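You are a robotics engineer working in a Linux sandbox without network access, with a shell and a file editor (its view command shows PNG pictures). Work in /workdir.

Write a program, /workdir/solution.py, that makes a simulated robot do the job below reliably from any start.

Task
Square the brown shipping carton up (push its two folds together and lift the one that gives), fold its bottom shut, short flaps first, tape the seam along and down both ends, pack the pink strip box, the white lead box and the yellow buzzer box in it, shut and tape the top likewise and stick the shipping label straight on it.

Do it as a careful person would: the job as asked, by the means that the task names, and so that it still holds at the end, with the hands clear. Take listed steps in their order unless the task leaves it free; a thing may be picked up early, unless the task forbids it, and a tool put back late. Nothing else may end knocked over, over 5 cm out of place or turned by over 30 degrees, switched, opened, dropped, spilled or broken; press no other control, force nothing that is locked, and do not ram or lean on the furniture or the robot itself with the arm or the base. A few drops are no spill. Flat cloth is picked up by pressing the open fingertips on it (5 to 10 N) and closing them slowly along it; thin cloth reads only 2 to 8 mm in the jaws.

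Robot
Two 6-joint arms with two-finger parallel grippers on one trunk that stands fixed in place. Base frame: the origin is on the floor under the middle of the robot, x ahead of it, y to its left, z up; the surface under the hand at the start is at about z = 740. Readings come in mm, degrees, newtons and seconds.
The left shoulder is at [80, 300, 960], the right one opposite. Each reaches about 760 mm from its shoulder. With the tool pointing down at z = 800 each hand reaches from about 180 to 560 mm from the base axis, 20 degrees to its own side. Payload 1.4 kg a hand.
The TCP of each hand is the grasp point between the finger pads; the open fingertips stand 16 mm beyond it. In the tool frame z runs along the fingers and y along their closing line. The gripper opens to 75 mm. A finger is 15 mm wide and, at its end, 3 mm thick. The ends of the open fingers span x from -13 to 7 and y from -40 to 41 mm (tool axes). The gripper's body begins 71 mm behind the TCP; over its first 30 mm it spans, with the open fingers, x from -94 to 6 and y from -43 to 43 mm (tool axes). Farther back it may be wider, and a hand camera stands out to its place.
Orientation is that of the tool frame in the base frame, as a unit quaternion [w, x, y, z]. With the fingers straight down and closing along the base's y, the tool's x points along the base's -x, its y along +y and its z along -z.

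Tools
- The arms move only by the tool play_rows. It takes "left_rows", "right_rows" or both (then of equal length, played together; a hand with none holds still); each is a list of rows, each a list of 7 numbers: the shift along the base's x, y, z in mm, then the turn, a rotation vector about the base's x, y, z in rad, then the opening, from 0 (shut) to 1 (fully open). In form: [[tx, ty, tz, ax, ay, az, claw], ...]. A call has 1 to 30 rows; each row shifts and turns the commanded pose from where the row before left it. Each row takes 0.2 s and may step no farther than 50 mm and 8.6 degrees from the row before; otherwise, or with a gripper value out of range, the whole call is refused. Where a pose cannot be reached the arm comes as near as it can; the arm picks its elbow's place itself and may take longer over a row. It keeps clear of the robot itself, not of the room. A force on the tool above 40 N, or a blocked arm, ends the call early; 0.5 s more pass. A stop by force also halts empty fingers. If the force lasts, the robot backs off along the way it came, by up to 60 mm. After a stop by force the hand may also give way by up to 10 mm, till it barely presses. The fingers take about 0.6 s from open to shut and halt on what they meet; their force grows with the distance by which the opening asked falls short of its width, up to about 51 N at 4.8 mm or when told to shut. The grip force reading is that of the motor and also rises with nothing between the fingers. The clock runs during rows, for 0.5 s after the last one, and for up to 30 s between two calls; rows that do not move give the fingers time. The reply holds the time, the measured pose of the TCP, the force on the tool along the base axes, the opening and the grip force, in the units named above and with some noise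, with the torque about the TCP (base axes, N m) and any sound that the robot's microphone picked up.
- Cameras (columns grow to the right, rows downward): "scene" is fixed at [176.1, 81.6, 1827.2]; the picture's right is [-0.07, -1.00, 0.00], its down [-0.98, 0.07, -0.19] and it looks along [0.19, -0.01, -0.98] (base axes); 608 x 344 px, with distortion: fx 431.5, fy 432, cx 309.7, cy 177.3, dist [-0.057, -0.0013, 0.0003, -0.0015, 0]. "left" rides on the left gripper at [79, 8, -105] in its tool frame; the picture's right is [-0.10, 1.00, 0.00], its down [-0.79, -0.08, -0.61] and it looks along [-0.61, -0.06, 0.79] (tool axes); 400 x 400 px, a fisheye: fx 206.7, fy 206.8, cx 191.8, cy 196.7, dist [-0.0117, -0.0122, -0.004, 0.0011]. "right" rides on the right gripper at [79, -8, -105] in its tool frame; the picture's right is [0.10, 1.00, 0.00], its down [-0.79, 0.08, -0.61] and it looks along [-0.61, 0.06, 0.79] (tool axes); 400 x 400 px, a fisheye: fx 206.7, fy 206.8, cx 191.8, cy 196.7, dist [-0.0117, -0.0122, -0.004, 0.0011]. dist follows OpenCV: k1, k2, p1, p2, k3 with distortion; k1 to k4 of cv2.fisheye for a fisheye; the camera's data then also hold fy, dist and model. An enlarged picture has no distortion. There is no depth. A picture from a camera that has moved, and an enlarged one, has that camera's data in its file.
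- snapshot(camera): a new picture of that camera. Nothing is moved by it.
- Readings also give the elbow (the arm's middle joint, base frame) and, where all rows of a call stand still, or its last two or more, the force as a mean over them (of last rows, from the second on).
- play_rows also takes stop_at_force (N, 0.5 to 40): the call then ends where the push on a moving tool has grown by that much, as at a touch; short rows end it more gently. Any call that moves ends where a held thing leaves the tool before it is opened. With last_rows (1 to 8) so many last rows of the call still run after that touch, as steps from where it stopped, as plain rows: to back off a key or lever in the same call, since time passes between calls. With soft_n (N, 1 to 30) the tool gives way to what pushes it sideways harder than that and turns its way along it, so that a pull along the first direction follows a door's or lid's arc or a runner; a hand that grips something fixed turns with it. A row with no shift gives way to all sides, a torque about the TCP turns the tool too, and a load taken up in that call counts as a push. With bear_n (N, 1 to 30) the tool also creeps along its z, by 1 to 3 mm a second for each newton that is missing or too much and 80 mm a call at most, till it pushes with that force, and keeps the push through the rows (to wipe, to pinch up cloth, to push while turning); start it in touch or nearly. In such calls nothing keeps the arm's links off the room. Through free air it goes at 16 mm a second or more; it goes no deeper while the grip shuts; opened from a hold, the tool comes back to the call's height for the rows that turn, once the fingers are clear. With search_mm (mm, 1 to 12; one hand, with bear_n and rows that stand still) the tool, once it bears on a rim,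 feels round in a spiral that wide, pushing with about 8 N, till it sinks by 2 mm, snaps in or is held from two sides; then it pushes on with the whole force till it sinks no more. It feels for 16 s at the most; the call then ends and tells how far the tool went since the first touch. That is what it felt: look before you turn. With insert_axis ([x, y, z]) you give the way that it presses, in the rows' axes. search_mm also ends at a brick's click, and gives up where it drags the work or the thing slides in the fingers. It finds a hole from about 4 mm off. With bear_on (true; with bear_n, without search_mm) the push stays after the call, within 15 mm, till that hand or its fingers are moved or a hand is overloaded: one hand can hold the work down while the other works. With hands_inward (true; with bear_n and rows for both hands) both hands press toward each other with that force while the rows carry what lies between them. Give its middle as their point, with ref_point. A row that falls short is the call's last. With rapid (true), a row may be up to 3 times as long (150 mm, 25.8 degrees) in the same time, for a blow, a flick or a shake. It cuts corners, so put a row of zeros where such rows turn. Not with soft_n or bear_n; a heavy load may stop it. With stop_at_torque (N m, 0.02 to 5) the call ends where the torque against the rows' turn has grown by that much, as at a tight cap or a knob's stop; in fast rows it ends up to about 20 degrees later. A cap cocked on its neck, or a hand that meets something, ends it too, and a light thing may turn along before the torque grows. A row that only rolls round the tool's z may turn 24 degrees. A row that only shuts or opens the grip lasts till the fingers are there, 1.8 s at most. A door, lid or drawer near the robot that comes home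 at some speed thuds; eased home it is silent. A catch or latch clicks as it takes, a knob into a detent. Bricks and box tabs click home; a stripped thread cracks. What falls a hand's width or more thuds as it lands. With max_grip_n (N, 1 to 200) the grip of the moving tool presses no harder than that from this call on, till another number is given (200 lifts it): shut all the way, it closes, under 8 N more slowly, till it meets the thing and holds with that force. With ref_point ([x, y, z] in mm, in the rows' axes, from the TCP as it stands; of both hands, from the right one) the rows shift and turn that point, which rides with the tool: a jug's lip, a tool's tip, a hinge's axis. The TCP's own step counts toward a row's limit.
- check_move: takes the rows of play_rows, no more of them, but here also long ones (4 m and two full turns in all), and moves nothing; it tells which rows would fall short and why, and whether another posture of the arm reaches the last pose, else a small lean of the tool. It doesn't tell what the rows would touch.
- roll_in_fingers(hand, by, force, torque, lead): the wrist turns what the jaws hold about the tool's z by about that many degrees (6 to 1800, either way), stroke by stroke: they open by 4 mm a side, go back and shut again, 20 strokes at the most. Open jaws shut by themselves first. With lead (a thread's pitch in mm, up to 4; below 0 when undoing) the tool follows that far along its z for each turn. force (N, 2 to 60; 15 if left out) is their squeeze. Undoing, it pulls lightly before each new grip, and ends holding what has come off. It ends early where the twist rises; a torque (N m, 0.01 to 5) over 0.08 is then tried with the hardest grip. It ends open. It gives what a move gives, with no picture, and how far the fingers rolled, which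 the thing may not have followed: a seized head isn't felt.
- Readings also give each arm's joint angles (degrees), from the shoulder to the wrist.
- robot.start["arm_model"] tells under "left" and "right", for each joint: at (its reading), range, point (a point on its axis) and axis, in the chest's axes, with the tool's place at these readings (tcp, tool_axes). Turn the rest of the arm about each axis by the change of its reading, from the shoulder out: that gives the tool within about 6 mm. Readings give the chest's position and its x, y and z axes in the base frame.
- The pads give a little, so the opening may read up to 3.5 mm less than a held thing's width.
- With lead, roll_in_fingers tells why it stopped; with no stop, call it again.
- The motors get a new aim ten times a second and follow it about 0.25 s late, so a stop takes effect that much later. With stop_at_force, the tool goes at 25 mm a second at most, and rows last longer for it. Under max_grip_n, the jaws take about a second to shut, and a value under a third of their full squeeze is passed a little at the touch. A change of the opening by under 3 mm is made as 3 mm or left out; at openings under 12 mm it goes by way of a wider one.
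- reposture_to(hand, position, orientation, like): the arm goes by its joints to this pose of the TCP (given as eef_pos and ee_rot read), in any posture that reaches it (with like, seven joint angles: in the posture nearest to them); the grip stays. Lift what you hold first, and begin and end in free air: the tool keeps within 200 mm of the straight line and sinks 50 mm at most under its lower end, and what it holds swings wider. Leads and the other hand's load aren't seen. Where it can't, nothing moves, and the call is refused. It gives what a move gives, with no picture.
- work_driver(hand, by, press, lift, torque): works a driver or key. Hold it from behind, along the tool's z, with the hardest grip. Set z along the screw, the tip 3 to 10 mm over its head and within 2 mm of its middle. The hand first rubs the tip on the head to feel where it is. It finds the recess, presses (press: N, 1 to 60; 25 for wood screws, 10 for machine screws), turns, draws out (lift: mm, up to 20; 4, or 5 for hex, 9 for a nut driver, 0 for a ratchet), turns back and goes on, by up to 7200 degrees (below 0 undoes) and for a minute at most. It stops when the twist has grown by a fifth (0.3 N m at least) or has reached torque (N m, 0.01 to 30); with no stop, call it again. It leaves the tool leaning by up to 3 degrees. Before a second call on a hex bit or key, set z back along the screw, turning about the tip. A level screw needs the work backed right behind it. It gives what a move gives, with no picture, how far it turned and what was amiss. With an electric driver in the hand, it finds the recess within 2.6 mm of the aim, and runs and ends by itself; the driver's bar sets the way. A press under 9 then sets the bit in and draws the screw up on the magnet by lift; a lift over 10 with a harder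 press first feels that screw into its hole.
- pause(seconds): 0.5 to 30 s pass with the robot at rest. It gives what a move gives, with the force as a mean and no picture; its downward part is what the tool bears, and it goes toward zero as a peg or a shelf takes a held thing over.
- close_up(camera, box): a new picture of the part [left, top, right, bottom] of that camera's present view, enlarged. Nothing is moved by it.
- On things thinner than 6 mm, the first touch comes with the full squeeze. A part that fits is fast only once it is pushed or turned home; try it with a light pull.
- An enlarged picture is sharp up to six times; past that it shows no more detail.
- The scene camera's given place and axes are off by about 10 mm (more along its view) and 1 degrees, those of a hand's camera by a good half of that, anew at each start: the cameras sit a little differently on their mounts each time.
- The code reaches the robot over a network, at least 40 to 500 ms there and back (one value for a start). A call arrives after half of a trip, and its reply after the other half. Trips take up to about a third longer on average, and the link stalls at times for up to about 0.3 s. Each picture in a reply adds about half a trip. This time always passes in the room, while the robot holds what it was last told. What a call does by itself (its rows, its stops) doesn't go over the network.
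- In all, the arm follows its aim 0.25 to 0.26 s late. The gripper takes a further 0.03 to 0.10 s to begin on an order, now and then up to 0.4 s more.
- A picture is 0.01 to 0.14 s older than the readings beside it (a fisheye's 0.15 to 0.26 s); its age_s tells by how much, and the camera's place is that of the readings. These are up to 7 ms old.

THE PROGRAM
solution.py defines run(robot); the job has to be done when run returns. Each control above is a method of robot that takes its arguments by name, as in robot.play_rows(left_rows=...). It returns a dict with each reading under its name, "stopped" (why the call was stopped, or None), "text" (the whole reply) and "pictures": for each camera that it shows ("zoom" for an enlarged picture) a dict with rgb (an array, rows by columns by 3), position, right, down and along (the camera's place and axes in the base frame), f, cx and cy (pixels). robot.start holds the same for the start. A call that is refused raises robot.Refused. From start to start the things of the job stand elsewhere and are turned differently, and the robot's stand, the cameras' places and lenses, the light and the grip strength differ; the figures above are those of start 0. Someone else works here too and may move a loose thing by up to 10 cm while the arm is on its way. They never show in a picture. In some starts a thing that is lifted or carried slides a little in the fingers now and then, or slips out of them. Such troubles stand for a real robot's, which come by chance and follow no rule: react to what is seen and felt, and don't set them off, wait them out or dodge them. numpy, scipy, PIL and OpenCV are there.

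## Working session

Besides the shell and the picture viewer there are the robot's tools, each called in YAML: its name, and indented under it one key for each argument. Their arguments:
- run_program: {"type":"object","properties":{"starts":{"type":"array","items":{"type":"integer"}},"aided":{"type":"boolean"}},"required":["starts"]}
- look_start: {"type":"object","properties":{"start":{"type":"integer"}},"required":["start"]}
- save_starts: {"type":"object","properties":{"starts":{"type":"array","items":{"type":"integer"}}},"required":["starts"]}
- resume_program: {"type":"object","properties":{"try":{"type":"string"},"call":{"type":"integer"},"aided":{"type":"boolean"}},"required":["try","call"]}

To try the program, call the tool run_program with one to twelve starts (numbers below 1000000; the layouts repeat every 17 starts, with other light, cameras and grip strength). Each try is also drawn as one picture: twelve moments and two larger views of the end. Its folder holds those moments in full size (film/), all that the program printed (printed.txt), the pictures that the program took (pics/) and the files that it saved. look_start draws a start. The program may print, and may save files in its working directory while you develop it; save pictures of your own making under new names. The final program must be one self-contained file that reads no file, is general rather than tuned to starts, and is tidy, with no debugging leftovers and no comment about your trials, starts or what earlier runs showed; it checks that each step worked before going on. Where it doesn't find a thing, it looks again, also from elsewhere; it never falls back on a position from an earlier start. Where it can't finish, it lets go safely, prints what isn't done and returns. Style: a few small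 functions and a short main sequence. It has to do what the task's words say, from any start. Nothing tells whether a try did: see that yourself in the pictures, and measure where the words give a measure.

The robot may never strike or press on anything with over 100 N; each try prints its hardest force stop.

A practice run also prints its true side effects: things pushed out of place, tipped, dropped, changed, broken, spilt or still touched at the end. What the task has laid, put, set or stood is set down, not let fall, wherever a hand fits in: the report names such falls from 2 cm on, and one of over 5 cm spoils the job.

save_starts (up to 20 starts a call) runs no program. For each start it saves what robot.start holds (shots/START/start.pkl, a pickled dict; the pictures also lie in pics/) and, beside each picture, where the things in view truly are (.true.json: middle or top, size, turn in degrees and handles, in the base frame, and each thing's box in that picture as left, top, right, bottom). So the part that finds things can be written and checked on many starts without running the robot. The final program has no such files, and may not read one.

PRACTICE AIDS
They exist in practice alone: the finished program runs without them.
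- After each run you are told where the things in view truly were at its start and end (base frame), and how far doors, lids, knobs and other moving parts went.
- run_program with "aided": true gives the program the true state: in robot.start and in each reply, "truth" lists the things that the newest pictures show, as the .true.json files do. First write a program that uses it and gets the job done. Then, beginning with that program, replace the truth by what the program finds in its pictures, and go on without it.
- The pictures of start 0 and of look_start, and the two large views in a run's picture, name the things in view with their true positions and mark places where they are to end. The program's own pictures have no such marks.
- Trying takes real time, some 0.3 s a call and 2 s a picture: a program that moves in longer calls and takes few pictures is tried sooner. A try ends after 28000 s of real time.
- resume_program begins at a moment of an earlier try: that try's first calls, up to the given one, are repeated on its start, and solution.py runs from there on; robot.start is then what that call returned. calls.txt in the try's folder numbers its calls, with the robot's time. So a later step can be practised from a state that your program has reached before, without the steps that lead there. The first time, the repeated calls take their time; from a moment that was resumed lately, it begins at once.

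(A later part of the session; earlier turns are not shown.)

```bash
cd /workdir; cat fin/hands.py; for s in 2006 2008; do echo "## $s"; sed -n '/^== 2/,/^== 3/p' runs/145_start$s/log.txt | grep -v "score\|gun \|label \|yellow\|pink\|white" | cut -c1-170; done
```

```text
from rig import *

ROLLER = vec(141.5, -50.5, 0)
SHORT_FOLD = [(150, 40, 52, 26, 15), (105, 40, 52, 26, 15), (85, 40, 50, 26, 15), (70, 38, 44, 28, 15), (60, 22, 24, 32, 8), (56, 8, -3, 38, 3), (60, 0, -27, 42, 0)]


def tool(p, z, x=None, y=None, point=TIP):
    """Tool pose with the fingertips at p and the fingers along z."""
    R = axes(z, x=x, y=y)
    return pose(np.asarray(p, float) - R @ point, R)


def slanted(azimuth, tilt):
    """The direction that leans from straight down toward an azimuth."""
    return turn(Z, azimuth) @ turn(Y, -tilt) @ -Z


def aimed(p, azimuth, tilt, roll=0):
    fingers = slanted(azimuth, tilt)
    return tool(p, fingers, x=turn(fingers, roll) @ -Z)


def azimuth_of(v):
    return np.degrees(np.arctan2(v[1], v[0]))


def natural(hand, p, tilt):
    """The hand leaning away from its shoulder, and turned so that it keeps off the other hand."""
    azimuth = azimuth_of(p - arm_base(hand))
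    return aimed(p, azimuth, tilt, 0.6 * azimuth)


def seam_frame(x, y, z, swivel=0):
    """Frame of a carton's opening: x along the seam to the right, y away from the robot."""
    return pose((x, y, z), turn(Z, swivel - 90))


def end_tool(S, hand, p, slope, lean=0):
    """A hand that reaches in from its own end of the opening S, jaws across the seam; p's x counts toward that end."""
    end = -SIDE[hand]
    R = turn(X, lean) @ axes(slanted(0, -end * slope), x=vec(end, 0, -1))
    return S @ pose(vec(*p) * (end, 1, 1) - R @ TIP, R)


def short_tool(S, hand, stage, aside=0):
    """A hand on its way to folding the short flap at its end, so much nearer to the far flap."""
    x, y, z, slope, lean = SHORT_FOLD[stage]
    return end_tool(S, hand, (x, y + aside * y / 40, z), slope, lean)


def fold_tools(F, angle, lean, out=(0, 0), up=0):
    """Both hands on the two folds of the lying carton, whose walls stand at this angle; F lies under its lower wall."""
    astride = np.interp(angle, (45, 86), (0, 1))
    fold = vec(111 + out[1] - 7 * astride, -25, 7 + up + 5 * astride) + turn(Y, -angle) @ (150, 0, 0)
    right = tool(fold, slanted(0, -30 - angle / 8), x=-Y, point=TIP + (0, 9, 0))
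    return {'left': F @ tool((-115 - out[0], -25, 2 + up), slanted(0, 35), x=-Y), 'right': F @ about(fold, right[:3, 1], -np.interp(angle, (10, 45), (lean, 10))) @ right}


def lip_tool(S, off, deep=22):
    """The left hand's jaws round the upper flap of a lying carton, coming from above and from the left."""
    along, across = turn(X, -28) @ -Z, turn(X, -28) @ Y
    return S @ pose((0, 77, 77) + along * deep + across * off, axes(along * np.cos(0.66) + X * np.sin(0.66), x=-X))


def hang_tool(S):
    """The left hand that holds the standing carton by its far flap."""
    return S @ pose((0, 77, 55), axes(slanted(0, 38), x=-X))


def wall_tool(S, angle, off=10, z=-20):
    """The left hand's far finger outside the left wall, which stands at this angle."""
    p = vec(-110, 75, z) + turn(Z, angle) @ (-100, off, 0)
    return end_tool(S, 'left', (-p[0], p[1] - 38, z), 48)


def flap_tool(S, angle=0, height=54, out=88):
    """The left hand's fingers astride the far flap, which is folded by this angle."""
    return about(apply(S, (0, 77, 0)), S[:3, 0], angle) @ end_tool(S, 'left', (out, 77, height), 69)


def bridge_tool(S, p):
    """The right hand lying over both short flaps."""
    return S @ tool(p, slanted(194, 47), x=turn(Z, 14) @ (-1, 0, 1))


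def near_tool(S, angle, height):
    """The open right hand's near fingertip on the near flap, which is folded by this angle."""
    return end_tool(S, 'right', vec(-25, -39, 0) + turn(X, -angle) @ (0, -5, height), 34)


def corner_tool(S, hand, out=0, shy=0):
    """Open jaws round an upright edge of the carton: the far left one, or the near right one, where shy keeps the hand off the robot's trunk."""
    end, swivel = -SIDE[hand], azimuth_of(S[:3, 1])
    outward = unit((end, -end, 0))
    azimuth, twist, tilt = (45 - 0.75 * swivel, 12 - 0.5 * swivel, 48) if hand == 'left' else (20 - 0.6 * swivel + 25 * shy, -8, 48 - 13 * shy)
    return S @ tool(vec(end * 114, -end * 79, -26) + outward * (out - 21), slanted(azimuth_of(-outward) + azimuth, tilt), y=-turn(Z, twist + 90) @ outward)


def clamp_tool(K, hand, out=0):
    """Open fingertips on an end wall of the carton whose middle is K."""
    end = -SIDE[hand]
    R = turn(X, -33) @ axes((-end * np.cos(0.244), np.sin(0.244), 0), x=Y)
    return K @ pose(vec(end * (114 + out), -25, 8) - R @ TIP, R)


def gun_at(S, along, height, lean):
    """Pose of the tape gun whose roller is at this place over the seam and which runs to the left."""
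    R = turn(Y, lean) @ np.column_stack([-Z, X, -Y])
    return S @ pose((along, 0, height) - R @ ROLLER, R)


def side_tool(S, p):
    """The left hand reaching onto the carton from its far side."""
    return aimed(apply(S, p), azimuth_of(S[:3, 1]) - 143, 60, -60)


def box_grip(size, off, tilt, deep=17):
    return tool((-off, 0, size[2] / 2 - deep), slanted(0, tilt), x=X)


def label_grip(azimuth, pitch, deep=14):
    return tool((deep - 57, 0, 0), slanted(azimuth, 90 - pitch), y=Z)


GRIP_TO_TAPE = tool((-42, -17, -5), slanted(0, 15), x=X, point=np.zeros(3))
## 2006
== 2 fold_bottom_short_flaps call 191 t244
   #10 t252 slr [414.8  16.6 918. ] yaw -1.2 tip 0 w=40 n=0 f=0 l=0 r=0 fit 0.49 | off [ 1.3 -0.9] -0.4  tip 0
   flap t258 r at [465.1 -92.8 972.9] err [ 2.4  2.  -1. ] 1.1deg F [4.9 0.1 1. ] w 2.6
   #11 t262 slr [414.   12.9 918. ] yaw -0.4 tip 0 w=41 n=0 f=0 l=0 r=0 fit 0.44 | off [ 0.9 -2.9] 0.5  tip 0
site (0, 0, 0) worth 10
   #12 t275 slr [388.8 -55.7 918. ] yaw -0.4 tip 0 w=98 n=0 f=0 l=0 r=0 fit 0.36 | off [ 0.8 -1.8] 1.2  tip 0
site (0, 0, 0) worth 10
   #13 t280 slr [385.1 -54.9 918. ] yaw -0.4 tip 0 w=79 n=0 f=0 l=0 r=0 fit 0.42 | off [ 1. -0.] 0.4  tip 0
site (0, 0, 0) worth 10
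   #14 t286 slr [386.  -56.5 918. ] yaw -0.7 tip 0 w=78 n=0 f=0 l=-0 r=0 fit 0.41 | off [ 1.5 -1. ] 0.3  tip 0
    short by 3
   short t297 l at [439.5  -9.7 952.5] err [ 54.5 -10.1  51.6] 16.1deg F [ 5.5  1.1 11.3] w 0.0
   #15 t301 slr [382.3 -69.7 918. ] yaw 0.2 tip 0 w=85 n=0 f=0 l=31 r=0 fit 0.47 | off [ 1.6 -0.9] 1.1  tip 0
site (0, 0, 0) worth 10
   #16 t307 slr [382.  -69.5 918. ] yaw 0.3 tip 0 w=84 n=0 f=0 l=31 r=0 fit 0.45 | off [ 1.1 -0.9] 1.4  tip 0
    short by -14
   short t318 l at [430.  -19.1 947.3] err [ 48.7 -14.5  46.4] 15.0deg F [ 5.9 -1.9  9.5] w 0.0
   #17 t322 slr [379.8 -68.1 918. ] yaw 0.4 tip 0 w=84 n=0 f=0 l=37 r=0 fit 0.45 | off [ 1.4 -0.6] 1.1  tip 0
site (0, 0, 0) worth 10
   #18 t328 slr [380.1 -67.9 918. ] yaw 0.3 tip 0 w=85 n=0 f=0 l=37 r=0 fit 0.46 | off [ 1.4 -0.7] 1.1  tip 0
    short by -15
   short t339 l at [425.  -18.  942.8] err [ 45.6 -15.8  42. ] 14.0deg F [ 5.1 -1.7  7.7] w 0.0
   #19 t344 slr [377.9 -68.7 918. ] yaw 0.5 tip 0 w=85 n=0 f=0 l=44 r=0 fit 0.49 | off [ 1.6 -1.3] 1.0  tip 0
   #20 t349 slr [379.1 -69.  918. ] yaw -0.1 tip 0 w=85 n=0 f=3 l=44 r=0 fit 0.46 | off [ 2.3 -1.6] 0.6  tip 0
   flap t354 l at [457.9  33.9 976. ] err [-0.5 -1.   1.1] 0.5deg F [-3.5 -0.8 -1. ] w 2.6
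   #21 t362 slr [381.5 -65.7 918. ] yaw -1.1 tip 0 w=85 n=0 f=3 l=44 r=-1 fit 0.34 | off [2.7 0.8] -0.2  tip 0
    short by 1
   short t374 r at [ 376.6 -144.6  899.3] err [-3.1  0.6 -1.6] 0.9deg F [-0.6  2.6  4.6] w 0.0
   #22 t378 slr [373.8 -69.  918. ] yaw -1.7 tip 0 w=88 n=0 f=3 l=44 r=79 fit 0.39 | off [2.6 1.2] -0.3 f+5 l+4 tip 0
== 3 fold_long_flaps call 308 t378
## 2008
== 2 fold_bottom_short_flaps call 241 t343
   #14 t353 slr [413.  31. 918.] yaw -0.3 tip 0 w=49 n=0 f=0 l=0 r=0 fit 0.34 | off [7.2 1.9] -0.6  tip 3
   flap t360 r at [469.5 -69.7 973.7] err [-2.1  1.3 -0.2] 0.8deg F [ 6.4 -0.2  3.9] w 2.7
   #15 t366 slr [415.5  27.7 918. ] yaw 0.1 tip 0 w=47 n=0 f=0 l=0 r=0 fit 0.40 | off [ 4.  -2.7] -0.0  tip 1
site (10, 20, 0) worth 7
   #16 t380 slr [390.1 -11.1 918. ] yaw 0.2 tip 0 w=80 n=0 f=0 l=0 r=0 fit 0.30 | off [ 2.2 -0.2] 0.1  tip 0
site (10, 20, 0) worth 7
   #17 t387 slr [389.7 -13.4 918. ] yaw -0.1 tip 0 w=79 n=0 f=0 l=3 r=0 fit 0.33 | off [ 2.7 -2.8] -0.2  tip 0
    short by -14
   short t399 l at [402.5  33.3 935.8] err [ 14. -12.  35.] 6.7deg F [-0.6 -2.5 14.4] w 0.0
   #18 t403 slr [388.1   0.9 918. ] yaw 1.4 tip 0 w=72 n=0 f=0 l=-11 r=0 fit 0.25 | off [ 4.8 -1.6] 0.7  tip 1
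site (10, 20, 0) worth 7
   #19 t417 slr [386.7  -2.9 918. ] yaw 0.6 tip 0 w=76 n=0 f=0 l=0 r=0 fit 0.28 | off [3.5 0.1] 0.1  tip 1
site (10, 20, 0) worth 7
   #20 t424 slr [387.   -4.3 918. ] yaw 1.0 tip 0 w=76 n=0 f=0 l=-2 r=0 fit 0.29 | off [ 3.9 -1.4] 0.4  tip 1
    short by 4
   short t437 l at [447.3  44.3 958. ] err [63.6 -5.8 57.1] 18.4deg F [ 5.8  0.5 13. ] w 0.0
   #21 t442 slr [381.1  -1.1 918. ] yaw 1.3 tip 0 w=74 n=0 f=0 l=16 r=0 fit 0.24 | off [ 4.9 -2.7] -0.1  tip 2
site (10, 20, 0) worth 7
   #22 t455 slr [387.3 -10.8 918. ] yaw 0.1 tip 0 w=76 n=0 f=0 l=0 r=0 fit 0.19 | off [ 5.1 -3. ] -0.1 l-18 tip 2
site (10, 20, 0) worth 7
   #23 t464 slr [387.2 -10.5 918. ] yaw 1.1 tip 0 w=75 n=0 f=0 l=17 r=0 fit 0.27 | off [ 5.  -3.5] 0.9  tip 2
    short by -1
   short t475 l at [438.2  35.4 949.8] err [54.5 -8.2 48.9] 16.1deg F [ 6.2  0.1 10.4] w 0.0
   #24 t480 slr [382.7 -18.1 918. ] yaw 0.7 tip 0 w=84 n=0 f=0 l=34 r=0 fit 0.23 | off [ 5.2 -3.1] 0.3  tip 1
site (10, 20, 0) worth 7
   #25 t486 slr [381.8 -16.4 918. ] yaw 1.3 tip 0 w=84 n=0 f=0 l=35 r=0 fit 0.26 | off [ 4. -2.] 1.1  tip 2
    short by -14
   short t499 l at [422.2  35.6 939.3] err [ 42.3 -13.2  38.4] 12.7deg F [ 5.2 -2.3  8.8] w 0.0
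   #26 t504 slr [381.5 -16.2 918. ] yaw 0.7 tip 0 w=84 n=0 f=0 l=41 r=0 fit 0.24 | off [ 5.5 -2.7] 0.4  tip 2
MISHAP a short flap did not fold call 358 
   #27 t520 s [379.5 -16.  918. ] yaw -0.3 tip 0 w=84 n=-1 f=-2 l=41 r=2 fit 0.42 | off [ 3.3 -2.5] -0.5  tip 2
   #33 t535 sr [380.7 -17.  918. ] yaw 1.3 tip 0 w=83 n=-1 f=-2 l=41 r=2 fit 0.30 | off [ 4.4 -3.5] 1.2  tip 2
   flap t542 r at [463.6 -76.7 975.5] err [5.  0.9 1.6] 0.6deg F [6.3 0.  4.6] w 2.7
   #34 t543 sr [387.9 -18.4 918. ] yaw 2.9 tip 0 w=82 n=-1 f=-2 l=41 r=2 fit 0.25 | off [ 4.4 -3.2] 1.1  tip 2
site (10, 20, 0) worth 7
   #35 t553 slr [387.7 -16.6 918. ] yaw 3.0 tip 0 w=84 n=-1 f=-2 l=43 r=2 fit 0.25 | off [ 4.4 -1.3] 1.2  tip 2
    short by -16
   short t566 l at [423.8  36.4 935.6] err [ 39.9 -11.9  34.8] 11.9deg F [ 5.9 -1.7  9. ] w 0.0
   #36 t570 slr [384.7 -19.3 918. ] yaw 2.4 tip 0 w=86 n=-1 f=-2 l=44 r=2 fit 0.25 | off [ 6.  -2.6] 0.7  tip 2
   #37 t578 slr [385.4 -19.2 918. ] yaw 1.5 tip 0 w=86 n=-1 f=3 l=44 r=2 fit 0.24 | off [ 6.7 -2.5] -0.2  tip 2
   flap t586 l at [460.6  86.7 974.1] err [-1.  -0.2 -0.8] 1.3deg F [ 1.9  0.1 -0.2] w 2.9
   #38 t596 slr [386.4 -16.3 918. ] yaw -0.1 tip 0 w=85 n=-1 f=3 l=44 r=0 fit 0.27 | off [ 6.  -1.8] -1.3 f+6 tip 2
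    short by -3
   short t610 r at [394.3 -90.6 903.2] err [8.4 5.2 2.3] 3.1deg F [0.3 2.2 3.9] w 0.0
   #39 t614 slr [387.8 -17.6 918. ] yaw 1.2 tip 0 w=88 n=-1 f=3 l=44 r=87 fit 0.36 | off [ 5.9 -1.4] -0.7 f+6 tip 2
== 3 fold_long_flaps call 442 t614
```

```bash
cd /workdir && for d in runs/145_start* runs/144_start*; do echo -n "${d#runs/}: "; sed -n '/^== 2/,/^== 3/p' $d/log.txt | grep -A2 "short by" | grep -o "short by.*\|err \[[^]]*\]\|F \[[^]]*\]\|w=[0-9]* n=[-0-9]* f=[-0-9]* l=[0-9]*" | head -4 | tr '\n' ' '; echo; done; ls runs/146_start3026/pics | tail -12; tail -12 runs/146_start3026/calls.txt | cut -c1-200
```

```text
145_start2000: short by -4 err [-4.6 -1.1 -2.1] F [ 3.4 -2.3  2.6] w=87 n=0 f=0 l=62 
145_start2001: short by -2 err [-3.6 -1.  -0.4] F [ 2.5 -3.2  2.5] w=87 n=0 f=0 l=64 
145_start2002: short by -1 err [ 6.1 -0.3  7.4] F [ 0.4 -1.   3.7] w=87 n=0 f=0 l=58 
145_start2003: short by -2 err [5.  2.1 4.5] F [ 1.7 -2.8  3.7] w=88 n=0 f=0 l=60 
145_start2004: short by -4 err [ 9.2 -2.2  9.3] F [-0.2 -0.9  3.6] w=86 n=0 f=0 l=58 
145_start2005: short by 1 err [47.2 -9.3 39.1] F [ 4.7 -1.3  7.5] w=85 n=0 f=0 l=37 
145_start2006: short by 3 err [ 54.5 -10.1  51.6] F [ 5.5  1.1 11.3] w=85 n=0 f=0 l=31 
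145_start2007: short by 1 err [ 55.  -10.9  55.3] F [ 4.7  1.6 10.4] w=83 n=0 f=0 l=29 
145_start2008: short by -14 err [ 14. -12.  35.] F [-0.6 -2.5 14.4] w=72 n=0 f=0 l= 
145_start2009: short by -2 err [11.3 -1.5 13.3] F [0.7 0.1 4.7] w=89 n=0 f=0 l=57 
145_start2010: short by 5 err [37.4 -5.1 29.2] F [ 4.4 -1.1  7.1] w=86 n=0 f=0 l=49 
145_start2011: short by -1 err [-3.2  0.2  0.1] F [ 1.9 -2.4  2.7] w=86 n=0 f=0 l=62 
144_start1000: short by 1 err [3.7 0.2 5.3] F [ 0.9 -2.6  3.4] w=87 n=0 f=0 l=60 
144_start1001: short by -1 err [ 3.  -0.9  8.2] F [-0.3 -1.4  3.8] w=88 n=0 f=0 l=58 
144_start1002: short by -2 err [ 9.9 -1.1 12.8] F [-0.6 -0.5  4.7] w=86 n=0 f=0 l=54 
144_start1006: short by -3 err [ 7.7 -0.7  9.4] F [ 1.3 -1.5  3.7] w=88 n=0 f=0 l=58 
144_start134: short by -3 err [ 45.1 -12.3  37.9] F [ 5.4 -1.3  7.5] w=85 n=0 f=0 l=40 
144_start150: short by 2 err [55.2 -9.8 52.5] F [3.1 1.  9. ] w=82 n=0 f=0 l=30 
985_right.json
985_right.png
991_right.json
991_right.png
993_right.json
993_right.png
995_right.json
995_right.png
997_right.json
997_right.png
999_right.json
999_right.png
1140 1294.1 s snapshot
1141 1295.9 s close_up
1142 1296.0 s snapshot
1143 1297.0 s play_rows
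1144 1297.8 s play_rows
1145 1298.6 s play_rows
1146 1300.2 s play_rows
1147 1301.3 s play_rows
1148 1302.1 s play_rows
1149 1302.9 s play_rows
1150 1304.5 s play_rows
1151 1305.4 s play_rows
```

```bash
cd /workdir && cat fin/rig.py; cat d.sh; grep -n "FILM\|SPY" fin/dev.py | cut -c1-220
```

```text
from kin import *
from cam import *
from plan import *

JOINT_LAG = vec(0.3, 1.0, 0.9, 0.7, 0.9, 0.6)
JOINT_GIVE = vec(0.06, 0.085, 0.06, 0.42, 0.65, 0.5)
JOINT_SPRING = np.radians(vec(80, 80, 80, 10, 10, 10))
MOST_TRIM = vec(3.5, 3.5, 3.5, 14, 14, 8)
TIP = vec(-3, 0, 16)


class Failed(Exception):
    """A step of the job did not work."""


def check(fine, what):
    if not fine:
        raise Failed(what)


def weight_torques(hand, q):
    """Rough torque (N m) of the arm's own weight about each joint."""
    T, points, directions = chain(hand, q)
    masses = vec(1.3, 0.9, 0.45, 0.35, 0.55, 0.1)
    places = np.vstack([(points[1:4] + points[2:5]) / 2, apply(T, [(-44, 0, -150), (-44, 0, -90), (70, 0, -110)])])
    first = [0, 0, 1, 2, 3, 4]
    moments = np.array([masses[k:] @ (places[k:] - points[j]) for j, k in enumerate(first)])
    return 0.00981 * (moments[:, 0] * directions[:, 1] - moments[:, 1] * directions[:, 0])


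class Arm:
    """One arm: its calibration, its aim, the push it keeps up and what was last commanded."""

    def __init__(self, hand, reply):
        self.hand = hand
        self.offset, self.mount = np.zeros(6), np.eye(4)
        self.claw = min(1.0, reply[hand + '_grip_width'] / 75)
        self.least_width, self.adrift = 0.0, False
        self.carry(None)
        self.read(reply)
        self.rest_here(reply)

    def carry(self, name, grip=np.eye(4), spheres=(), weight=0.0, middle=(0, 0, 0), point=None):
        """Note what the hand holds with this grip: spheres round it, its weight, its middle and its working point."""
        back = inv(grip)
        self.load, self.hold, self.held = name, grip, [(*apply(back, sphere[:3]), sphere[3]) for sphere in spheres]
        self.weight, self.weight_at, self.point = weight, apply(back, middle), TIP if point is None else apply(back, point)

    def rest_here(self, reply):
        """At the start and after a stop, the commanded pose is the measured one."""
        self.sent = read_pose(reply, self.hand)
        self.push, self.lead, self.trim = np.zeros(3), np.zeros(6), np.zeros(6)
        self.aim = self.at()

    def read(self, reply):
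        self.q, self.width = read_joints(reply, self.hand), reply[self.hand + '_grip_width']
        self.force = np.array(reply[self.hand + '_wrist_force'])  #D

    def error(self, q):
        return self.offset + JOINT_GIVE * weight_torques(self.hand, q)

    def strain(self):
        """Degrees by which the joints trail their command beyond friction."""
        trail = joints_for(self.hand, self.sent)[0] - self.q
        return trail - np.clip(trail, -JOINT_LAG, JOINT_LAG)

    def at(self):
        """Where the tool truly is."""
        return chain(self.hand, self.q + self.error(self.q) - JOINT_GIVE * JOINT_SPRING * self.strain())[0]

    def motor_joints(self, T):
        q = joints_for(self.hand, T)[0]
        return q - self.error(q)

    def margin(self, T):
        q, free = joints_for(self.hand, T)
        q = q - self.offset
        return min((q - JOINT_LOW).min(), (JOINT_HIGH - q).min()) + min(0.0, free + 2)

    def comfort(self, T):
        """Like margin, but it also shuns a nearly straight elbow, which is weak and ill calibrated."""
        return min(self.margin(T), (joints_for(self.hand, T)[0][2] - 34) / 2)

    def effort(self, q, push):
        """Extra joint angles that make the tool push with this force and bear its load."""
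        T, points, directions = chain(self.hand, q)
        moments = np.cross(apply(T, self.point) - points, push) + np.cross(apply(T, self.weight_at) - points, self.weight * Z)
        return (moments * directions).sum(1) / 1000 * (1 / JOINT_SPRING + JOINT_GIVE)

    def command(self, T, push):
        """The pose to command, led a little so that joint friction does not leave the tool behind."""
        q = self.motor_joints(T)
        self.lead = np.clip(self.lead + np.clip(4 * (q - self.motor_joints(self.aim)), -1.2, 1.2), -JOINT_LAG, JOINT_LAG)
        self.aim, self.push = T, push
        return self.pose_for(q + self.lead + self.trim + self.effort(q, push))

    def pose_for(self, q):
        return chain(self.hand, np.clip(q, JOINT_LOW + 0.7, JOINT_HIGH - 0.7))[0]

    def row(self, T):
        step = np.r_[T[:3, 3] - self.sent[:3, 3], rotvec(T[:3, :3] @ self.sent[:3, :3].T), self.claw]
        self.sent, self.least_width = T, 0.0 if self.claw else self.least_width
        return step.tolist()


class Rig:
    def __init__(self, robot):
        self.robot, self.reply = robot, robot.start
        self.mishaps = (Failed, ValueError, IndexError, robot.Refused)
        self.arms = {hand: Arm(hand, robot.start) for hand in SIDE}
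        self.blocks, self.things, self.scene_shift = {}, {}, np.eye(4)
        self.moved = self.corners_bent = False
        self.scene = self.edge = self.wall = self.carton = self.last_seen = self.gun_home = None

    def take(self, reply):
        self.reply = reply
        for arm in self.arms.values():
            arm.read(reply)

    def send(self, commands, restarts=300, **options):
        """Play commanded poses, one a row; steps that are too long for a row are split. Tells whether nothing stopped them."""
        check(restarts > 0, 'an arm cannot get any farther')
        fine = {h: [self.arms[h].sent] for h in commands}
        for goals in zip(*commands.values()):
            starts = [poses[-1] for poses in fine.values()]
            parts = int(max(max(gap(a, b) / vec(48, 8.3)) for a, b in zip(starts, goals))) + 1
            for poses, a, b in zip(fine.values(), starts, goals):
                poses += [blend(a, b, (k + 1) / parts) for k in range(parts)]
        for i in range(1, len(poses), 30):
            self.take(self.robot.play_rows(**{h + '_rows': [self.arms[h].row(T) for T in fine[h][i:i + 30]] for h in fine}, **options))
            stop, self.moved = self.reply['stopped'] or '', True
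            short = re.findall(r'(left|right) hand out of reach.*?row (\d+).*?short by ([\d.]+)', self.reply['text'])
            slipped = [h for h, arm in self.arms.items() if arm.width < arm.least_width]
            log('STOP', stop, short, slipped) if stop or short or slipped else 0  #D
            if 'left the tool' in stop and not slipped:
                row = min(i + int(re.search(r'row (\d+)', stop)[1]), len(poses) - 1)
                rest = {h: fine[h][row:] if h in fine else [arm.sent] * (len(poses) - row) for h, arm in self.arms.items()}
                for h, arm in self.arms.items():
                    arm.sent = read_pose(self.reply, h)
                return self.send(rest, restarts - 1, **options)
            for arm in self.arms.values() if stop else ():
                arm.rest_here(self.reply)
            check(not slipped, 'something slipped out of the fingers')
            if stop:
                return False
            if short:
                row = i + int(short[0][1])
                for h in fine:
                    self.arms[h].sent = fine[h][row - 1]
                for h, _, missing in short:
                    before, aim = fine[h][row - 2:row]
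                    self.arms[h].sent, self.arms[h].adrift = blend(aim, before, min(1, float(missing) / max(1, gap(aim, before)[0]))), True
                return row < len(poses) and self.send({h: fine[h][row:] for h in fine}, restarts - 5, **options)
        return True

    def anchor(self, hand):
        """After a row that fell short the commanded pose is not known; this sets it anew, in free air."""
        arm = self.arms[hand]
        x, y, z, w = Rotation.from_matrix(arm.sent[:3, :3]).as_quat()
        with suppress(self.robot.Refused):
            self.take(self.robot.reposture_to(hand=hand, position=arm.sent[:3, 3].tolist(), orientation=[w, x, y, z], like=list(self.reply[hand + '_joint angles'])))
            arm.adrift = False
        log('ANCHOR', hand, arm.adrift, joints_for(hand, arm.sent)[0] - arm.q, self.reply['text'][:200])  #D

    def move(self, paths, claw=None, push=None, speed=100.0, spin=25.0, rest=0, **options):
        """Both hands pass their poses together, at mm and degrees a second at most, and build up a push."""
        size = max(len(p) if isinstance(p, list) else 1 for p in paths.values())

        def spread(first, values):
            values = [first] + (values if isinstance(values, list) else [values])
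            return values + values[-1:] * (size + 1 - len(values))
        pushes = {h: spread(self.arms[h].push, (push or {}).get(h, self.arms[h].push)) for h in paths}
        paths = {h: spread(self.arms[h].aim, p) for h, p in paths.items()}
        seconds = [max(max(*(gap(paths[h][k], paths[h][k + 1]) / vec(speed, spin)),
                           np.linalg.norm(pushes[h][k + 1] - pushes[h][k]) / 20, 1e-4) for h in paths) for k in range(size)]
        clock = np.r_[0, np.cumsum(seconds)]
        marks = np.interp(np.linspace(0, clock[-1], int(np.ceil(clock[-1] / 0.2)) + 1)[1:], clock, np.arange(size + 1))
        marks = [(min(int(m), size - 1), m - min(int(m), size - 1)) for m in list(marks) + [size] * rest]
        commands = {}
        for h, p in paths.items():
            arm, f = self.arms[h], pushes[h]
            arm.claw = (claw or {}).get(h, arm.claw)
            poses = [blend(p[k], p[k + 1], s) for k, s in marks]
            worst = min(poses, key=arm.margin)
            log('UNREACHABLE', h, worst[:3, 3], joints_for(h, worst)) if arm.margin(worst) < 0 else 0  #D
            check(arm.margin(worst) > min(0, arm.margin(arm.aim)) - 9, 'the %s hand cannot reach its place' % h)
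            commands[h] = [arm.command(T, f[k] + s * (f[k + 1] - f[k])) for T, (k, s) in zip(poses, marks)]
        return self.send(commands, **options)

    def room(self, hand, skip=()):
        """A function that tells how far spheres of this arm keep from everything known."""
        other = self.arms['left' if hand == 'right' else 'right']
        others = whole_arm(other.hand, other.aim, other.width, other.held)
        blocks = FIXED + [b for name, b in self.blocks.items() if name not in skip]
        return lambda spheres: clearance(spheres, blocks, others)

    def travel(self, hand, goal, claw=None, speed=170, spin=35):
        """A planned move through free air."""
        arm = self.arms[hand]
        width = max(arm.width, 75 * (claw or 0))
        way, free = plan_path(joints_for(hand, arm.aim)[0], joints_for(hand, goal)[0], lambda q: balls(hand, q, width, arm.held), self.room(hand))
        log('TIGHT', hand, free, goal[:3, 3]) if free < 0 else 0  #D
        check(free > -25, 'the %s hand finds no free way' % hand)
        if self.move({hand: [chain(hand, q)[0] for q in way]}, None if claw is None else {hand: claw}, speed=speed, spin=spin) and arm.adrift:
            self.anchor(hand)

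    def settle(self, *hands, within=2.0, tries=3):
        """Small corrections in free air until the tools are at their aims."""
        for _ in range(tries):
            commands = {}
            for h in hands:
                arm = self.arms[h]
                if np.linalg.norm(apply(arm.at(), arm.point) - apply(arm.aim, arm.point)) > within:
                    goal = arm.motor_joints(arm.aim)
                    held = arm.trim + arm.effort(goal, arm.push)
                    miss, pull = goal - arm.q, joints_for(h, arm.sent)[0] - held - arm.q
                    way = np.sign(miss)
                    lead = way * np.clip(way * pull, 0.7 * JOINT_LAG, 3 * JOINT_LAG)
                    arm.lead = np.where(np.abs(miss) > 0.15, lead, pull - miss)
                    commands[h] = [arm.pose_for(goal + arm.lead + held)]
            if not commands:
                break
            self.send(commands)

    def firm(self, paths, push=None, bearing=None, limit=1.0, **options):
        """Like move, but after each pose the command is led by what the tools lag, except along a bearing direction."""
        for goals in zip(*paths.values()):
            if not self.move(dict(zip(paths, goals)), push=push, **options):
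                return False
            for h in paths:
                arm, free = self.arms[h], (bearing or {}).get(h, np.zeros(3))
                off = apply(arm.at(), arm.point) - apply(arm.aim, arm.point)
                miss = arm.motor_joints(shifted(arm.aim, free * (free @ off))) - arm.q
                arm.trim = np.clip(arm.trim + 0.8 * (miss - np.clip(miss, -0.3, 0.3)), -limit * MOST_TRIM, limit * MOST_TRIM)
        return True

    def relax(self, *hands):
        for h in hands:
            self.arms[h].trim = np.zeros(6)

    def grip(self, claw, **options):
        for h, opening in claw.items():
            self.arms[h].claw = opening
        return self.send({h: [self.arms[h].sent] for h in claw}, **options)

    def look(self, camera, box=None, wait=True):
        """A picture with the camera's corrected pose; a hand's camera first comes to rest."""
        if wait and self.moved and camera in self.arms:
            self.take(self.robot.pause(seconds=0.5))
            self.moved = False
        if box is None:
            reply = self.robot.snapshot(camera=camera)
        else:
            reply = self.robot.close_up(camera=camera, box=[int(b) for b in box])
        view = View(reply['pictures'][camera if box is None else 'zoom'])
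        view.camera, view.given = camera, view.T
        view.arms = {h: copy.copy(arm) for h, arm in self.arms.items()}
        view.truth, view.time = reply.get('truth'), self.reply['time']  #D
        self.correct(view)
        return view

    def correct(self, view):
        if view.camera in view.arms:
            arm = view.arms[view.camera]
            view.T = arm.at() @ inv(chain(arm.hand, arm.q)[0]) @ view.given @ arm.mount
        else:
            view.T = self.scene_shift @ view.given
# d.sh REAL LAST [run step]
cd /workdir; echo "SPY='$SPY'; FILM=${FILM:-0}; REAL=$1; LAST=$2; RESUME=$([ -n "$3" ] && echo "('$3',$4)" || echo None)" > /tmp/conf.py
python3 build.py fin/{kin,cam,plan,rig,mask,cal,see,things,carton,hands,track,world,handle,fold,job,dev}.py /tmp/conf.py
[ -n "$3" ] && python3 -c "
import pickle; print('resume at call',pickle.load(open('/workdir/runs/$3/ck%02d.pkl'%$4,'rb'))['dev']['n'])"; true
14:            if k=='play_rows' and FILM and not a.pop('whole',0):
16:                for i in range(0,n,FILM):
17:                    r=g(whole=1,**{q:x[i:i+FILM] if q.endswith('rows') else x for q,x in a.items()}); spy(RIG[0],r)
33:    V=close_up(rig,vec(380,0,840),260)+[rig.look(h) for h in SIDE if h[0] in SPY]; T=truths(V); c=rig.carton and true_carton(T,rig.carton,DEV['G']); keep('spy',V)
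```

```bash
cd /workdir && for d in runs/145_start* runs/144_start*; do echo -n "${d#runs/}: "; sed -n '/^== 2/,/^== 3/p' $d/log.txt | grep -B1 -A1 "short by" | head -3 | grep -o "short by.*\|err \[[^]]*\]\|w=[0-9]* n=[-0-9]* f=[-0-9]* l=[-0-9]*\|off \[[^]]*\]" | tr '\n' ' '; echo; done; cat fin/carton.py | head -60
```

```text
145_start2000: w=92 n=0 f=0 l=3 off [0.9 0.8] short by -4 err [-4.6 -1.1 -2.1] 
145_start2001: w=93 n=0 f=0 l=-1 off [ 3.1 -1.9] short by -2 err [-3.6 -1.  -0.4] 
145_start2002: w=93 n=0 f=0 l=1 off [-1.   0.4] short by -1 err [ 6.1 -0.3  7.4] 
145_start2003: w=86 n=0 f=0 l=-3 off [ 3.  -4.8] short by -2 err [5.  2.1 4.5] 
145_start2004: w=92 n=0 f=0 l=-0 off [1.7 0.5] short by -4 err [ 9.2 -2.2  9.3] 
145_start2005: w=79 n=0 f=0 l=1 off [ 2.3 -1.1] short by 1 err [47.2 -9.3 39.1] 
145_start2006: w=78 n=0 f=0 l=-0 off [ 1.5 -1. ] short by 3 err [ 54.5 -10.1  51.6] 
145_start2007: w=78 n=0 f=0 l=-5 off [ 1.7 -0.5] short by 1 err [ 55.  -10.9  55.3] 
145_start2008: w=79 n=0 f=0 l=3 off [ 2.7 -2.8] short by -14 err [ 14. -12.  35.] 
145_start2009: w=89 n=0 f=0 l=-2 off [ 1.6 -1.1] short by -2 err [11.3 -1.5 13.3] 
145_start2010: w=82 n=0 f=0 l=-0 off [ 3.2 -3.4] short by 5 err [37.4 -5.1 29.2] 
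145_start2011: w=90 n=0 f=0 l=2 off [ 2.4 -0.9] short by -1 err [-3.2  0.2  0.1] 
144_start1000: w=92 n=0 f=0 l=2 off [ 1.  -1.1] short by 1 err [3.7 0.2 5.3] 
144_start1001: w=95 n=0 f=0 l=-3 off [0.9 0. ] short by -1 err [ 3.  -0.9  8.2] 
144_start1002: w=87 n=0 f=0 l=1 off [ 2. -1.] short by -2 err [ 9.9 -1.1 12.8] 
144_start1006: w=89 n=0 f=0 l=-4 off [ 1.9 -0.9] short by -3 err [ 7.7 -0.7  9.4] 
144_start134: w=78 n=0 f=0 l=1 off [-0.9 -1.3] short by -3 err [ 45.1 -12.3  37.9] 
144_start150: w=82 n=0 f=0 l=-3 off [ 3.5 -1.2] short by 2 err [55.2 -9.8 52.5] 
from things import *

FLAPS = ('near', 'far', 'left', 'right')
FLAT_OPENING = pose((-2, -50.5, 0), turn(X, 90))


class Carton:
    """The carton as seen from the opening S that is being worked on: the angle of its walls, of each flap, and of the flaps at the other end."""

    def __init__(self, S, **angles):
        self.S, self.angles = S, {'walls': 90.0, 'other': 0.0, **dict.fromkeys(FLAPS, 0.0), **angles}

    def lies(self):
        return abs(self.S[2, 2]) < 0.5

    def slant(self):
        """From the middle of the opening to the middle of the far wall."""
        return turn(Z, self.angles['walls']) @ (75, 0, 0) + 2 * Y

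    def changed(self, x=0, y=0, yaw=0, **angles):
        """The carton slid on the table and with other angles; the near wall stays in place as the walls turn."""
        new = Carton(self.S, **{**self.angles, **angles})
        new.S = slid(self.S, (x, y, yaw)) @ pose(new.slant() - self.slant())
        return new

    def panels(self):
        """Walls and flaps, each as its middle and two half edges."""
        across = turn(Z, self.angles['walls']) @ X
        outward = np.cross(across, Z)
        sides = [(-self.slant(), 110 * X, -Y, 0), (self.slant(), 110 * X, Y, 0), (-110 * X - 2 * outward, 73 * across, -outward, 4), (110 * X + 2 * outward, 73 * across, outward, 4)]
        panels = []
        for name, (middle, half, out, sunk) in zip(FLAPS, sides):
            panels.append((middle - 50.5 * Z, half * 1.02, (50.5 - sunk) * Z))
            for angle, end in ((self.angles[name], 1), (self.angles['other'], -1)):
                flap = 38.5 * (np.cos(np.radians(angle)) * end * Z - np.sin(np.radians(angle)) * out)
                panels.append((middle + (end * (50.5 - sunk) - 50.5) * Z + flap, half, flap))
        panels = np.array(panels) @ self.S[:3, :3].T
        panels[:, 0] += self.S[:3, 3]
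        return panels

    def corners(self):
        panels = self.panels()
        return panels[:, :1] + vec((1, 1), (1, -1), (-1, -1), (-1, 1)) @ panels[:, 1:]

    def block(self):
        points = apply(inv(self.S), self.corners().reshape(-1, 3))
        return self.S @ pose((points.max(0) + points.min(0)) / 2), np.ptp(points, axis=0) / 2 + 2

    def turned_over(self):
        """The same carton, shut at this end, as seen from its other opening."""
        return Carton(self.S @ pose((0, 0, -101), turn(X, 180)), walls=180 - self.angles['walls'], other=90.0)


def flat_carton(middle):
    """The flat carton whose outline has this middle."""
    return Carton(pose((*middle[:2, 3], TABLE + 6.6), middle[:3, :3]) @ FLAT_OPENING, walls=2)


def flat_middle(carton):
    """The middle of a lying carton's outline once it is pressed flat."""
```

```bash
cd /workdir && for d in runs/145_start* runs/144_start* runs/13[89]_start* runs/140_start*; do [ -f $d/log.txt ] || continue; echo -n "${d#runs/}: "; sed -n '/^== 2/,/^== 3/p' $d/log.txt | awk '/^   #/{for(i=1;i<=NF;i++){if($i~/^w=/)w=$i; if($i~/^l=/)l=$i}; t=$2; printf "%s(%s%s) ", substr(w,3), t, (l!="l=0"&&l!="l=-0")?" " l:""} /short t.* l at/{printf "| "} /short t.* r at/{exit}' | cut -c1-230; echo; done | grep . | head -40
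```

```text
145_start2000: 45(t292) 44(t302) 92(t315) 92(t320 l=3) | 87(t335 l=62) 87(t340 l=62) 87(t353 l=62) 
145_start2001: 50(t417) 48(t430) 91(t447) 93(t455 l=-1) | 87(t474 l=64) 87(t481 l=64) 88(t500 l=64) 
145_start2002: 50(t328) 50(t339) 93(t354) 93(t361 l=1) | 87(t378 l=58) 87(t383 l=58) 87(t399 l=58) 
145_start2003: 52(t353) 50(t365) 87(t378) 86(t384 l=-3) | 88(t400 l=60) 88(t408 l=60) 86(t423 l=60) 
145_start2004: 40(t364) 41(t377) 90(t394) 92(t402) | 86(t422 l=58) 86(t429 l=58) 87(t446 l=58) 
145_start2005: 51(t387) 50(t399) 80(t414) 79(t421 l=1) | 85(t437 l=37) 85(t444 l=37) | 84(t460 l=43) 84(t466 l=43) 85(t482 l=43) 
145_start2006: 40(t252) 41(t262) 98(t275) 79(t280) 78(t286) | 85(t301 l=31) 84(t307 l=31) | 84(t322 l=37) 85(t328 l=37) | 85(t344 l=44) 85(t349 l=44) 85(t362 l=44) 
145_start2007: 49(t336) 48(t348) 98(t362) 78(t368) 78(t376 l=-5) | 83(t393 l=29) 83(t401 l=26) | 85(t418 l=34) 84(t426 l=33) | 86(t444 l=47) 86(t451 l=47) 86(t468 l=47) 
145_start2008: 49(t353) 47(t366) 80(t380) 79(t387 l=3) | 72(t403 l=-11) 76(t417) 76(t424 l=-2) | 74(t442 l=16) 76(t455) 75(t464 l=17) | 84(t480 l=34) 84(t486 l=35) | 84(t504 l=41) 84(t520 l=41) 84(t520 l=41) 84(t524 l=41) 84(t524 l=41) 84(t524 l
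145_start2009: 49(t272) 48(t282) 87(t295) 89(t300 l=-2) | 89(t313 l=57) 89(t319 l=57) 85(t332 l=57) 
145_start2010: 41(t365) 40(t378) 94(t391) 75(t396) 104(t410) 83(t416) 82(t422) | 86(t440 l=49) 86(t447 l=49) 86(t460 l=49) 
145_start2011: 40(t287) 40(t297) 90(t310) 90(t315 l=2) | 86(t328 l=62) 86(t334 l=62) 87(t347 l=62) 
144_start1000: 49(t384) 49(t398) 92(t413) 92(t422 l=2) | 87(t438 l=60) 87(t447 l=60) 88(t464 l=60) 
144_start1001: 42(t293) 42(t303) 92(t316) 95(t322 l=-3) | 88(t338 l=58) 88(t343 l=58) 87(t357 l=58) 
144_start1002: 36(t416) 38(t430) 87(t445) 87(t452 l=1) | 86(t470 l=54) 86(t478 l=54) 87(t496 l=54) 
144_start1006: 40(t265) 40(t275) 86(t286) 89(t291 l=-4) | 88(t304 l=58) 88(t308 l=58) 87(t321 l=58) 
144_start134: 40(t290) 42(t299) 68(t311) 77(t323) 78(t328 l=1) | 85(t343 l=40) 85(t348 l=40) | 85(t365 l=43) 85(t370 l=43) 86(t384 l=43) 
144_start150: 52(t373) 52(t386) 93(t403) 81(t408) 82(t416 l=-3) | 82(t434 l=30) 83(t441 l=30) | 84(t459 l=42) 84(t467 l=41) | 85(t484 l=57) 85(t493 l=57) 87(t510 l=57) 
138_start137: 48(t282) 48(t294) 93(t306) 94(t314 l=-2) | 88(t332 l=62) 88(t337 l=62) 88(t354 l=62) 
138_start139: 42(t307) 42(t321) 86(t337) 85(t346 l=4) | 85(t364 l=39) 85(t372 l=39) | 84(t390 l=43) 84(t398 l=43) 83(t413 l=43) 
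138_start143: 52(t488) 52(t501) 93(t518) 92(t524) | 86(t543 l=61) 86(t551 l=61) 87(t568 l=61) 
138_start145: 49(t272) 46(t284) 93(t302) 86(t306) 87(t312 l=1) | 90(t328 l=39) 89(t335 l=39) | 91(t353 l=58) 91(t360 l=58) 89(t374 l=58) 
138_start147: 
138_start149: 
138_start150: 
138_start151: 
138_start152: 
138_start153: 
138_start154: 
138_start168: 
139_start147: 38(t401) 38(t412) 81(t426) 80(t432 l=2) | 85(t448 l=35) 87(t453 l=36) | 86(t468 l=39) 87(t474 l=39) | 85(t491 l=41) 86(t497 l=42) | 84(t514 l=43) 84(t519 l=43) 85(t533 l=43) 
139_start149: 52(t314) 51(t325) 71(t341) 103(t353) 87(t358) 87(t364 l=2) | 86(t380 l=36) 85(t386 l=36) 85(t393 l=35) | 86(t410 l=44) 86(t417 l=44) 85(t433 l=44) 
139_start150: 49(t376) 49(t387) 90(t401) 92(t408 l=-1) | 88(t427 l=64) 88(t433 l=64) 86(t450 l=64) 
139_start151: 46(t325) 45(t335) 74(t349) 100(t362) 84(t367) 84(t372) | 88(t389 l=56) 88(t394 l=56) 86(t408 l=56) 
139_start152: 50(t506) 48(t520) 92(t538) 93(t546 l=1) | 86(t565 l=59) 86(t573 l=59) 87(t592 l=59) 
139_start153: 50(t286) 48(t298) 90(t312) 92(t320 l=-3) | 88(t336 l=56) 88(t344 l=56) 87(t361 l=56) 
140_start134: 46(t293) 46(t303) 90(t316) 90(t322 l=3) | 87(t339 l=57) 87(t345 l=57) 87(t355 l=57) 
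140_start143: 52(t318) 51(t328) 94(t343) 80(t348) 79(t354) | 82(t370 l=12) 82(t377 l=11) | 74(t394 l=14) 87(t408) 87(t415 l=16) | 85(t431 l=54) 85(t437 l=54) 86(t451 l=54) 
140_start145: 43(t265) 42(t276) 68(t289) 102(t302) 78(t306) 80(t312) 85(t317 l=-1) | 88(t331 l=39) 87(t336 l=39) | 91(t351 l=58) 91(t356 l=58) 86(t370 l=58) 
140_start147: 42(t312) 41(t323) 84(t335) 84(t342 l=1) | 85(t358 l=34) 84(t364 l=34) | 83(t380 l=36) 84(t386 l=36) | 84(t400 l=40) 85(t406 l=40) | 84(t422 l=44) 84(t428 l=44) 85(t440 l=44) 
```

```bash
cd /workdir && sed -n 1,50p fin/dev.py | cut -c1-260; FILM=2 SPY=lr bash d.sh 1 2 145_start2006 2
```

```text
import pickle, os, time, traceback, sys
np.set_printoptions(precision=1,suppress=True,linewidth=200)
_logf=open('log.txt','w'); _trf=open('trace.txt','w'); DEV={'n':0,'G':np.eye(4),'look':0,'step':''}
def log(*a): print(*a,file=_logf,flush=True)
def status(rig,tag='',hands=SIDE):
    for h in hands:
        a=rig.arms[h]; T=a.at()
        log('  ',tag,'t%.0f'%rig.reply['time'],h[0],'at',T[:3,3],'err',T[:3,3]-a.aim[:3,3],'%.1fdeg'%gap(T,a.aim)[1],'F',a.force,'w',a.width)
class Counted:
    def __init__(s,robot): s.__dict__.update(_r=robot,start=robot.start,Refused=robot.Refused)
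    def __getattr__(s,k):
        f=getattr(s._r,k)
        def g(**a):
            if k=='play_rows' and FILM and not a.pop('whole',0):
                n=len(a.get('left_rows') or a['right_rows'])
                for i in range(0,n,FILM):
                    r=g(whole=1,**{q:x[i:i+FILM] if q.endswith('rows') else x for q,x in a.items()}); spy(RIG[0],r)
                    if r['stopped']: break
                return r
            DEV['n']+=1; r=f(**a)
            if k in('play_rows','pause') and RIG:
                w=sys._getframe(1); st=[]
                while w: st.append('%s:%d'%(w.f_code.co_name,w.f_lineno)); w=w.f_back
                print(DEV['n'],'t%.1f'%r['time'],len(a.get('left_rows') or a.get('right_rows') or []),'<'.join(x.split(':')[0] for x in st[1:4]),*['| %s q %s trail %s F %s w %.1f g %.0f'%(h[0],read_joints(r,h),joints_for(h,RIG[0].arms[h].sent)[0]-read_joints(r
            for l in r['text'].split('\n'):
                if 'hear' in l and 'rip' not in l: log('     HEARD',l[:100])
            return r
        return g
RIG=[]
def spy(rig,r=None,tag=''):
    rig.moved=False
    for a in rig.arms.values(): a.read(r or rig.reply)
    V=close_up(rig,vec(380,0,840),260)+[rig.look(h) for h in SIDE if h[0] in SPY]; T=truths(V); c=rig.carton and true_carton(T,rig.carton,DEV['G']); keep('spy',V)
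    P=[apply(inv(under(c) if abs(c.S[2,1])>0.7 else c.S),apply(a.at(),a.point)).round() if c else a.at()[:3,3].round() for a in rig.arms.values()]
    log('     spy',tag,DEV['look'],c and show(c),'L',P[0],rig.arms['left'].force.round(),'R',P[1],rig.arms['right'].force.round())
def truths(views): return {t['name'].replace('brown shipping carton','c').strip():t for v in views for t in v.truth or []}
def true_things(T):
    o={k.split()[0]:pose(t['centre'],turn(Z,t['yaw'])) for k,t in T.items() if 'box' in k}
    if 'c inside' in T: t=T['c inside']; R=turn(Z,t['yaw']); o['flat']=pose(vec(*t['top'][:2],745)+44.5*R[:,1]+77*R[:,0],R)
    if 'red tape gun' in T: t=T['red tape gun']; o['gun']=pose(t['centre'],turn(Z,t['yaw']))
    if 'shipping label' in T: t=T['shipping label']; o['label']=pose(t['centre'],turn(Z,t['yaw']+90))
    return o
def yaw_of(T): return np.degrees(np.arctan2(T[1,0],T[0,0]))
def miss(k,F,T):
    p=180 if k in BOXES else 360
    return '%s %s'%(k,None) if F is None else '%s %s %.0f'%(k,F[:2,3].round(),yaw_of(F))+('' if T is None else ' err %s %.1f'%(F[:2,3]-(DEV['G']@T)[:2,3],(yaw_of(F)-yaw_of(DEV['G']@T)+p/2)%p-p/2))
def keep(name,views,**extra):
    os.makedirs('looks',exist_ok=True); DEV['look']+=1
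    V=[{**{k:x for k,x in v.__dict__.items() if k not in('colours','free')},'arms':{h:a.__dict__ for h,a in v.arms.items()}} for v in views]
    pickle.dump(dict(extra,views=V,G=DEV['G'],step=DEV['step'],n=DEV['n']),open('looks/%03d_%s.pkl'%(DEV['look'],name),'wb'))
resume at call 191
```

resume_program:
  try: "145_start2006"
  call: 191
  aided: true

```text
start 2006: the program ran to its end; ended at 445 s after 512 calls; force stops 0; side effects: ship carton back bottom is still touched; picture: runs/147_start2006/film.png
truly, at the start (base frame, mm): brown shipping carton middle [392.0, 86.0, 742.0], turned -87.0 degrees; pink strip box middle [420.0, 270.0, 758.0], turned 171.0 degrees; brown shipping carton inside top [348.0, 84.0, 818.0], turned -87.0 degrees; white lead box middle [317.0, 406.0, 759.0], turned -175.0 degrees; yellow buzzer box middle [477.0, 471.0, 757.0], turned 65.0 degrees; shipping label middle [613.0, -229.0, 815.0], turned -101.0 degrees; brown shipping carton back bottom flap middle [311.0, -68.0, 751.0], turned to 0.0 degrees (shut 90.0, open 0.0); brown shipping carton back wall middle [400.0, -64.0, 751.0], turned to 178.0 degrees (shut 90.0, open 0.0); brown shipping carton front bottom flap middle [303.0, 81.0, 742.0], turned to 0.0 degrees (shut 90.0, open 0.0); brown shipping carton left bottom flap middle [306.0, 117.0, 748.0], turned to 0.0 degrees (shut 90.0, open 0.0); brown shipping carton left wall middle [390.0, 121.0, 748.0], turned to 2.0 degrees (shut 90.0, open 0.0); brown shipping carton left top flap middle [475.0, 126.0, 748.0], turned to 0.0 degrees (shut 90.0, open 0.0); brown shipping carton back top flap middle [489.0, -59.0, 751.0], turned to 0.0 degrees (shut 90.0, open 0.0); brown shipping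 carton front top flap middle [481.0, 91.0, 742.0], turned to 0.0 degrees (shut 90.0, open 0.0); leaflet middle [710.0, 144.0, 873.0], turned -80.0 degrees
truly, at the end (base frame, mm): brown shipping carton middle [307.0, -19.0, 867.0], turned -89.0 degrees; pink strip box middle [464.0, 359.0, 758.0], turned -177.0 degrees; brown shipping carton inside top [383.0, -18.0, 912.0], turned -89.0 degrees; white lead box middle [317.0, 406.0, 759.0], turned -175.0 degrees; yellow buzzer box middle [477.0, 471.0, 757.0], turned 65.0 degrees; shipping label middle [613.0, -229.0, 815.0], turned -101.0 degrees; brown shipping carton left bottom flap middle [380.0, 56.0, 934.0], turned to 60.8 degrees (shut 90.0, open 0.0); brown shipping carton back bottom flap middle [461.0, -25.0, 957.0], turned to -1.8 degrees (shut 90.0, open 0.0); brown shipping carton right bottom flap middle [387.0, -99.0, 928.0], turned to 68.1 degrees (shut 90.0, open 0.0); brown shipping carton left wall middle [382.0, 90.0, 868.0], turned to 86.6 degrees (shut 90.0, open 0.0); brown shipping carton right wall middle [386.0, -134.0, 867.0], turned to 86.6 degrees (shut 90.0, open 0.0); brown shipping carton back wall middle [460.0, -25.0, 868.0], turned to 93.4 degrees (shut 90.0, open 0.0); brown shipping carton front bottom flap middle [306.0, -20.0, 956.0], turned to -1.0 degrees (shut 90.0, open 0.0); brown shipping carton left top flap middle [382.0, 91.0, 784.0], turned to -1.0 degrees (shut 90.0, open 0.0); brown shipping carton right top flap middle [386.0, -133.0, 782.0], turned to -0.1 degrees (shut 90.0, open 0.0); brown shipping carton back top flap middle [461.0, -24.0, 779.0], turned to -0.4 degrees (shut 90.0, open 0.0)
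truly, parts that move: brown shipping carton back bottom flap turns from 90 (shut) to 0 (open) degrees: 0 at the start, -4.3 to 2 on the way, -1.8 at the end; brown shipping carton back wall turns from 90 (shut) to 0 (open) degrees: 178 at the start, 59.2 to 178 on the way, 93.4 at the end; brown shipping carton front bottom flap turns from 90 (shut) to 0 (open) degrees: 0 at the start, -1 to 0.1 on the way, -1 at the end; brown shipping carton left bottom flap turns from 90 (shut) to 0 (open) degrees: 0 at the start, 0 to 116.4 on the way, 60.8 at the end; brown shipping carton left wall turns from 90 (shut) to 0 (open) degrees: 2 at the start, 2 to 120.8 on the way, 86.6 at the end; brown shipping carton left top flap turns from 90 (shut) to 0 (open) degrees: 0 at the start, -2.4 to 0 on the way, -1 at the end; brown shipping carton back top flap turns from 90 (shut) to 0 (open) degrees: 0 at the start, -2.9 to 2.8 on the way, -0.4 at the end; brown shipping carton front top flap turns from 90 (shut) to 0 (open) degrees: 0 at the start, 0 to 4.9 on the way, 0.9 at the end
```

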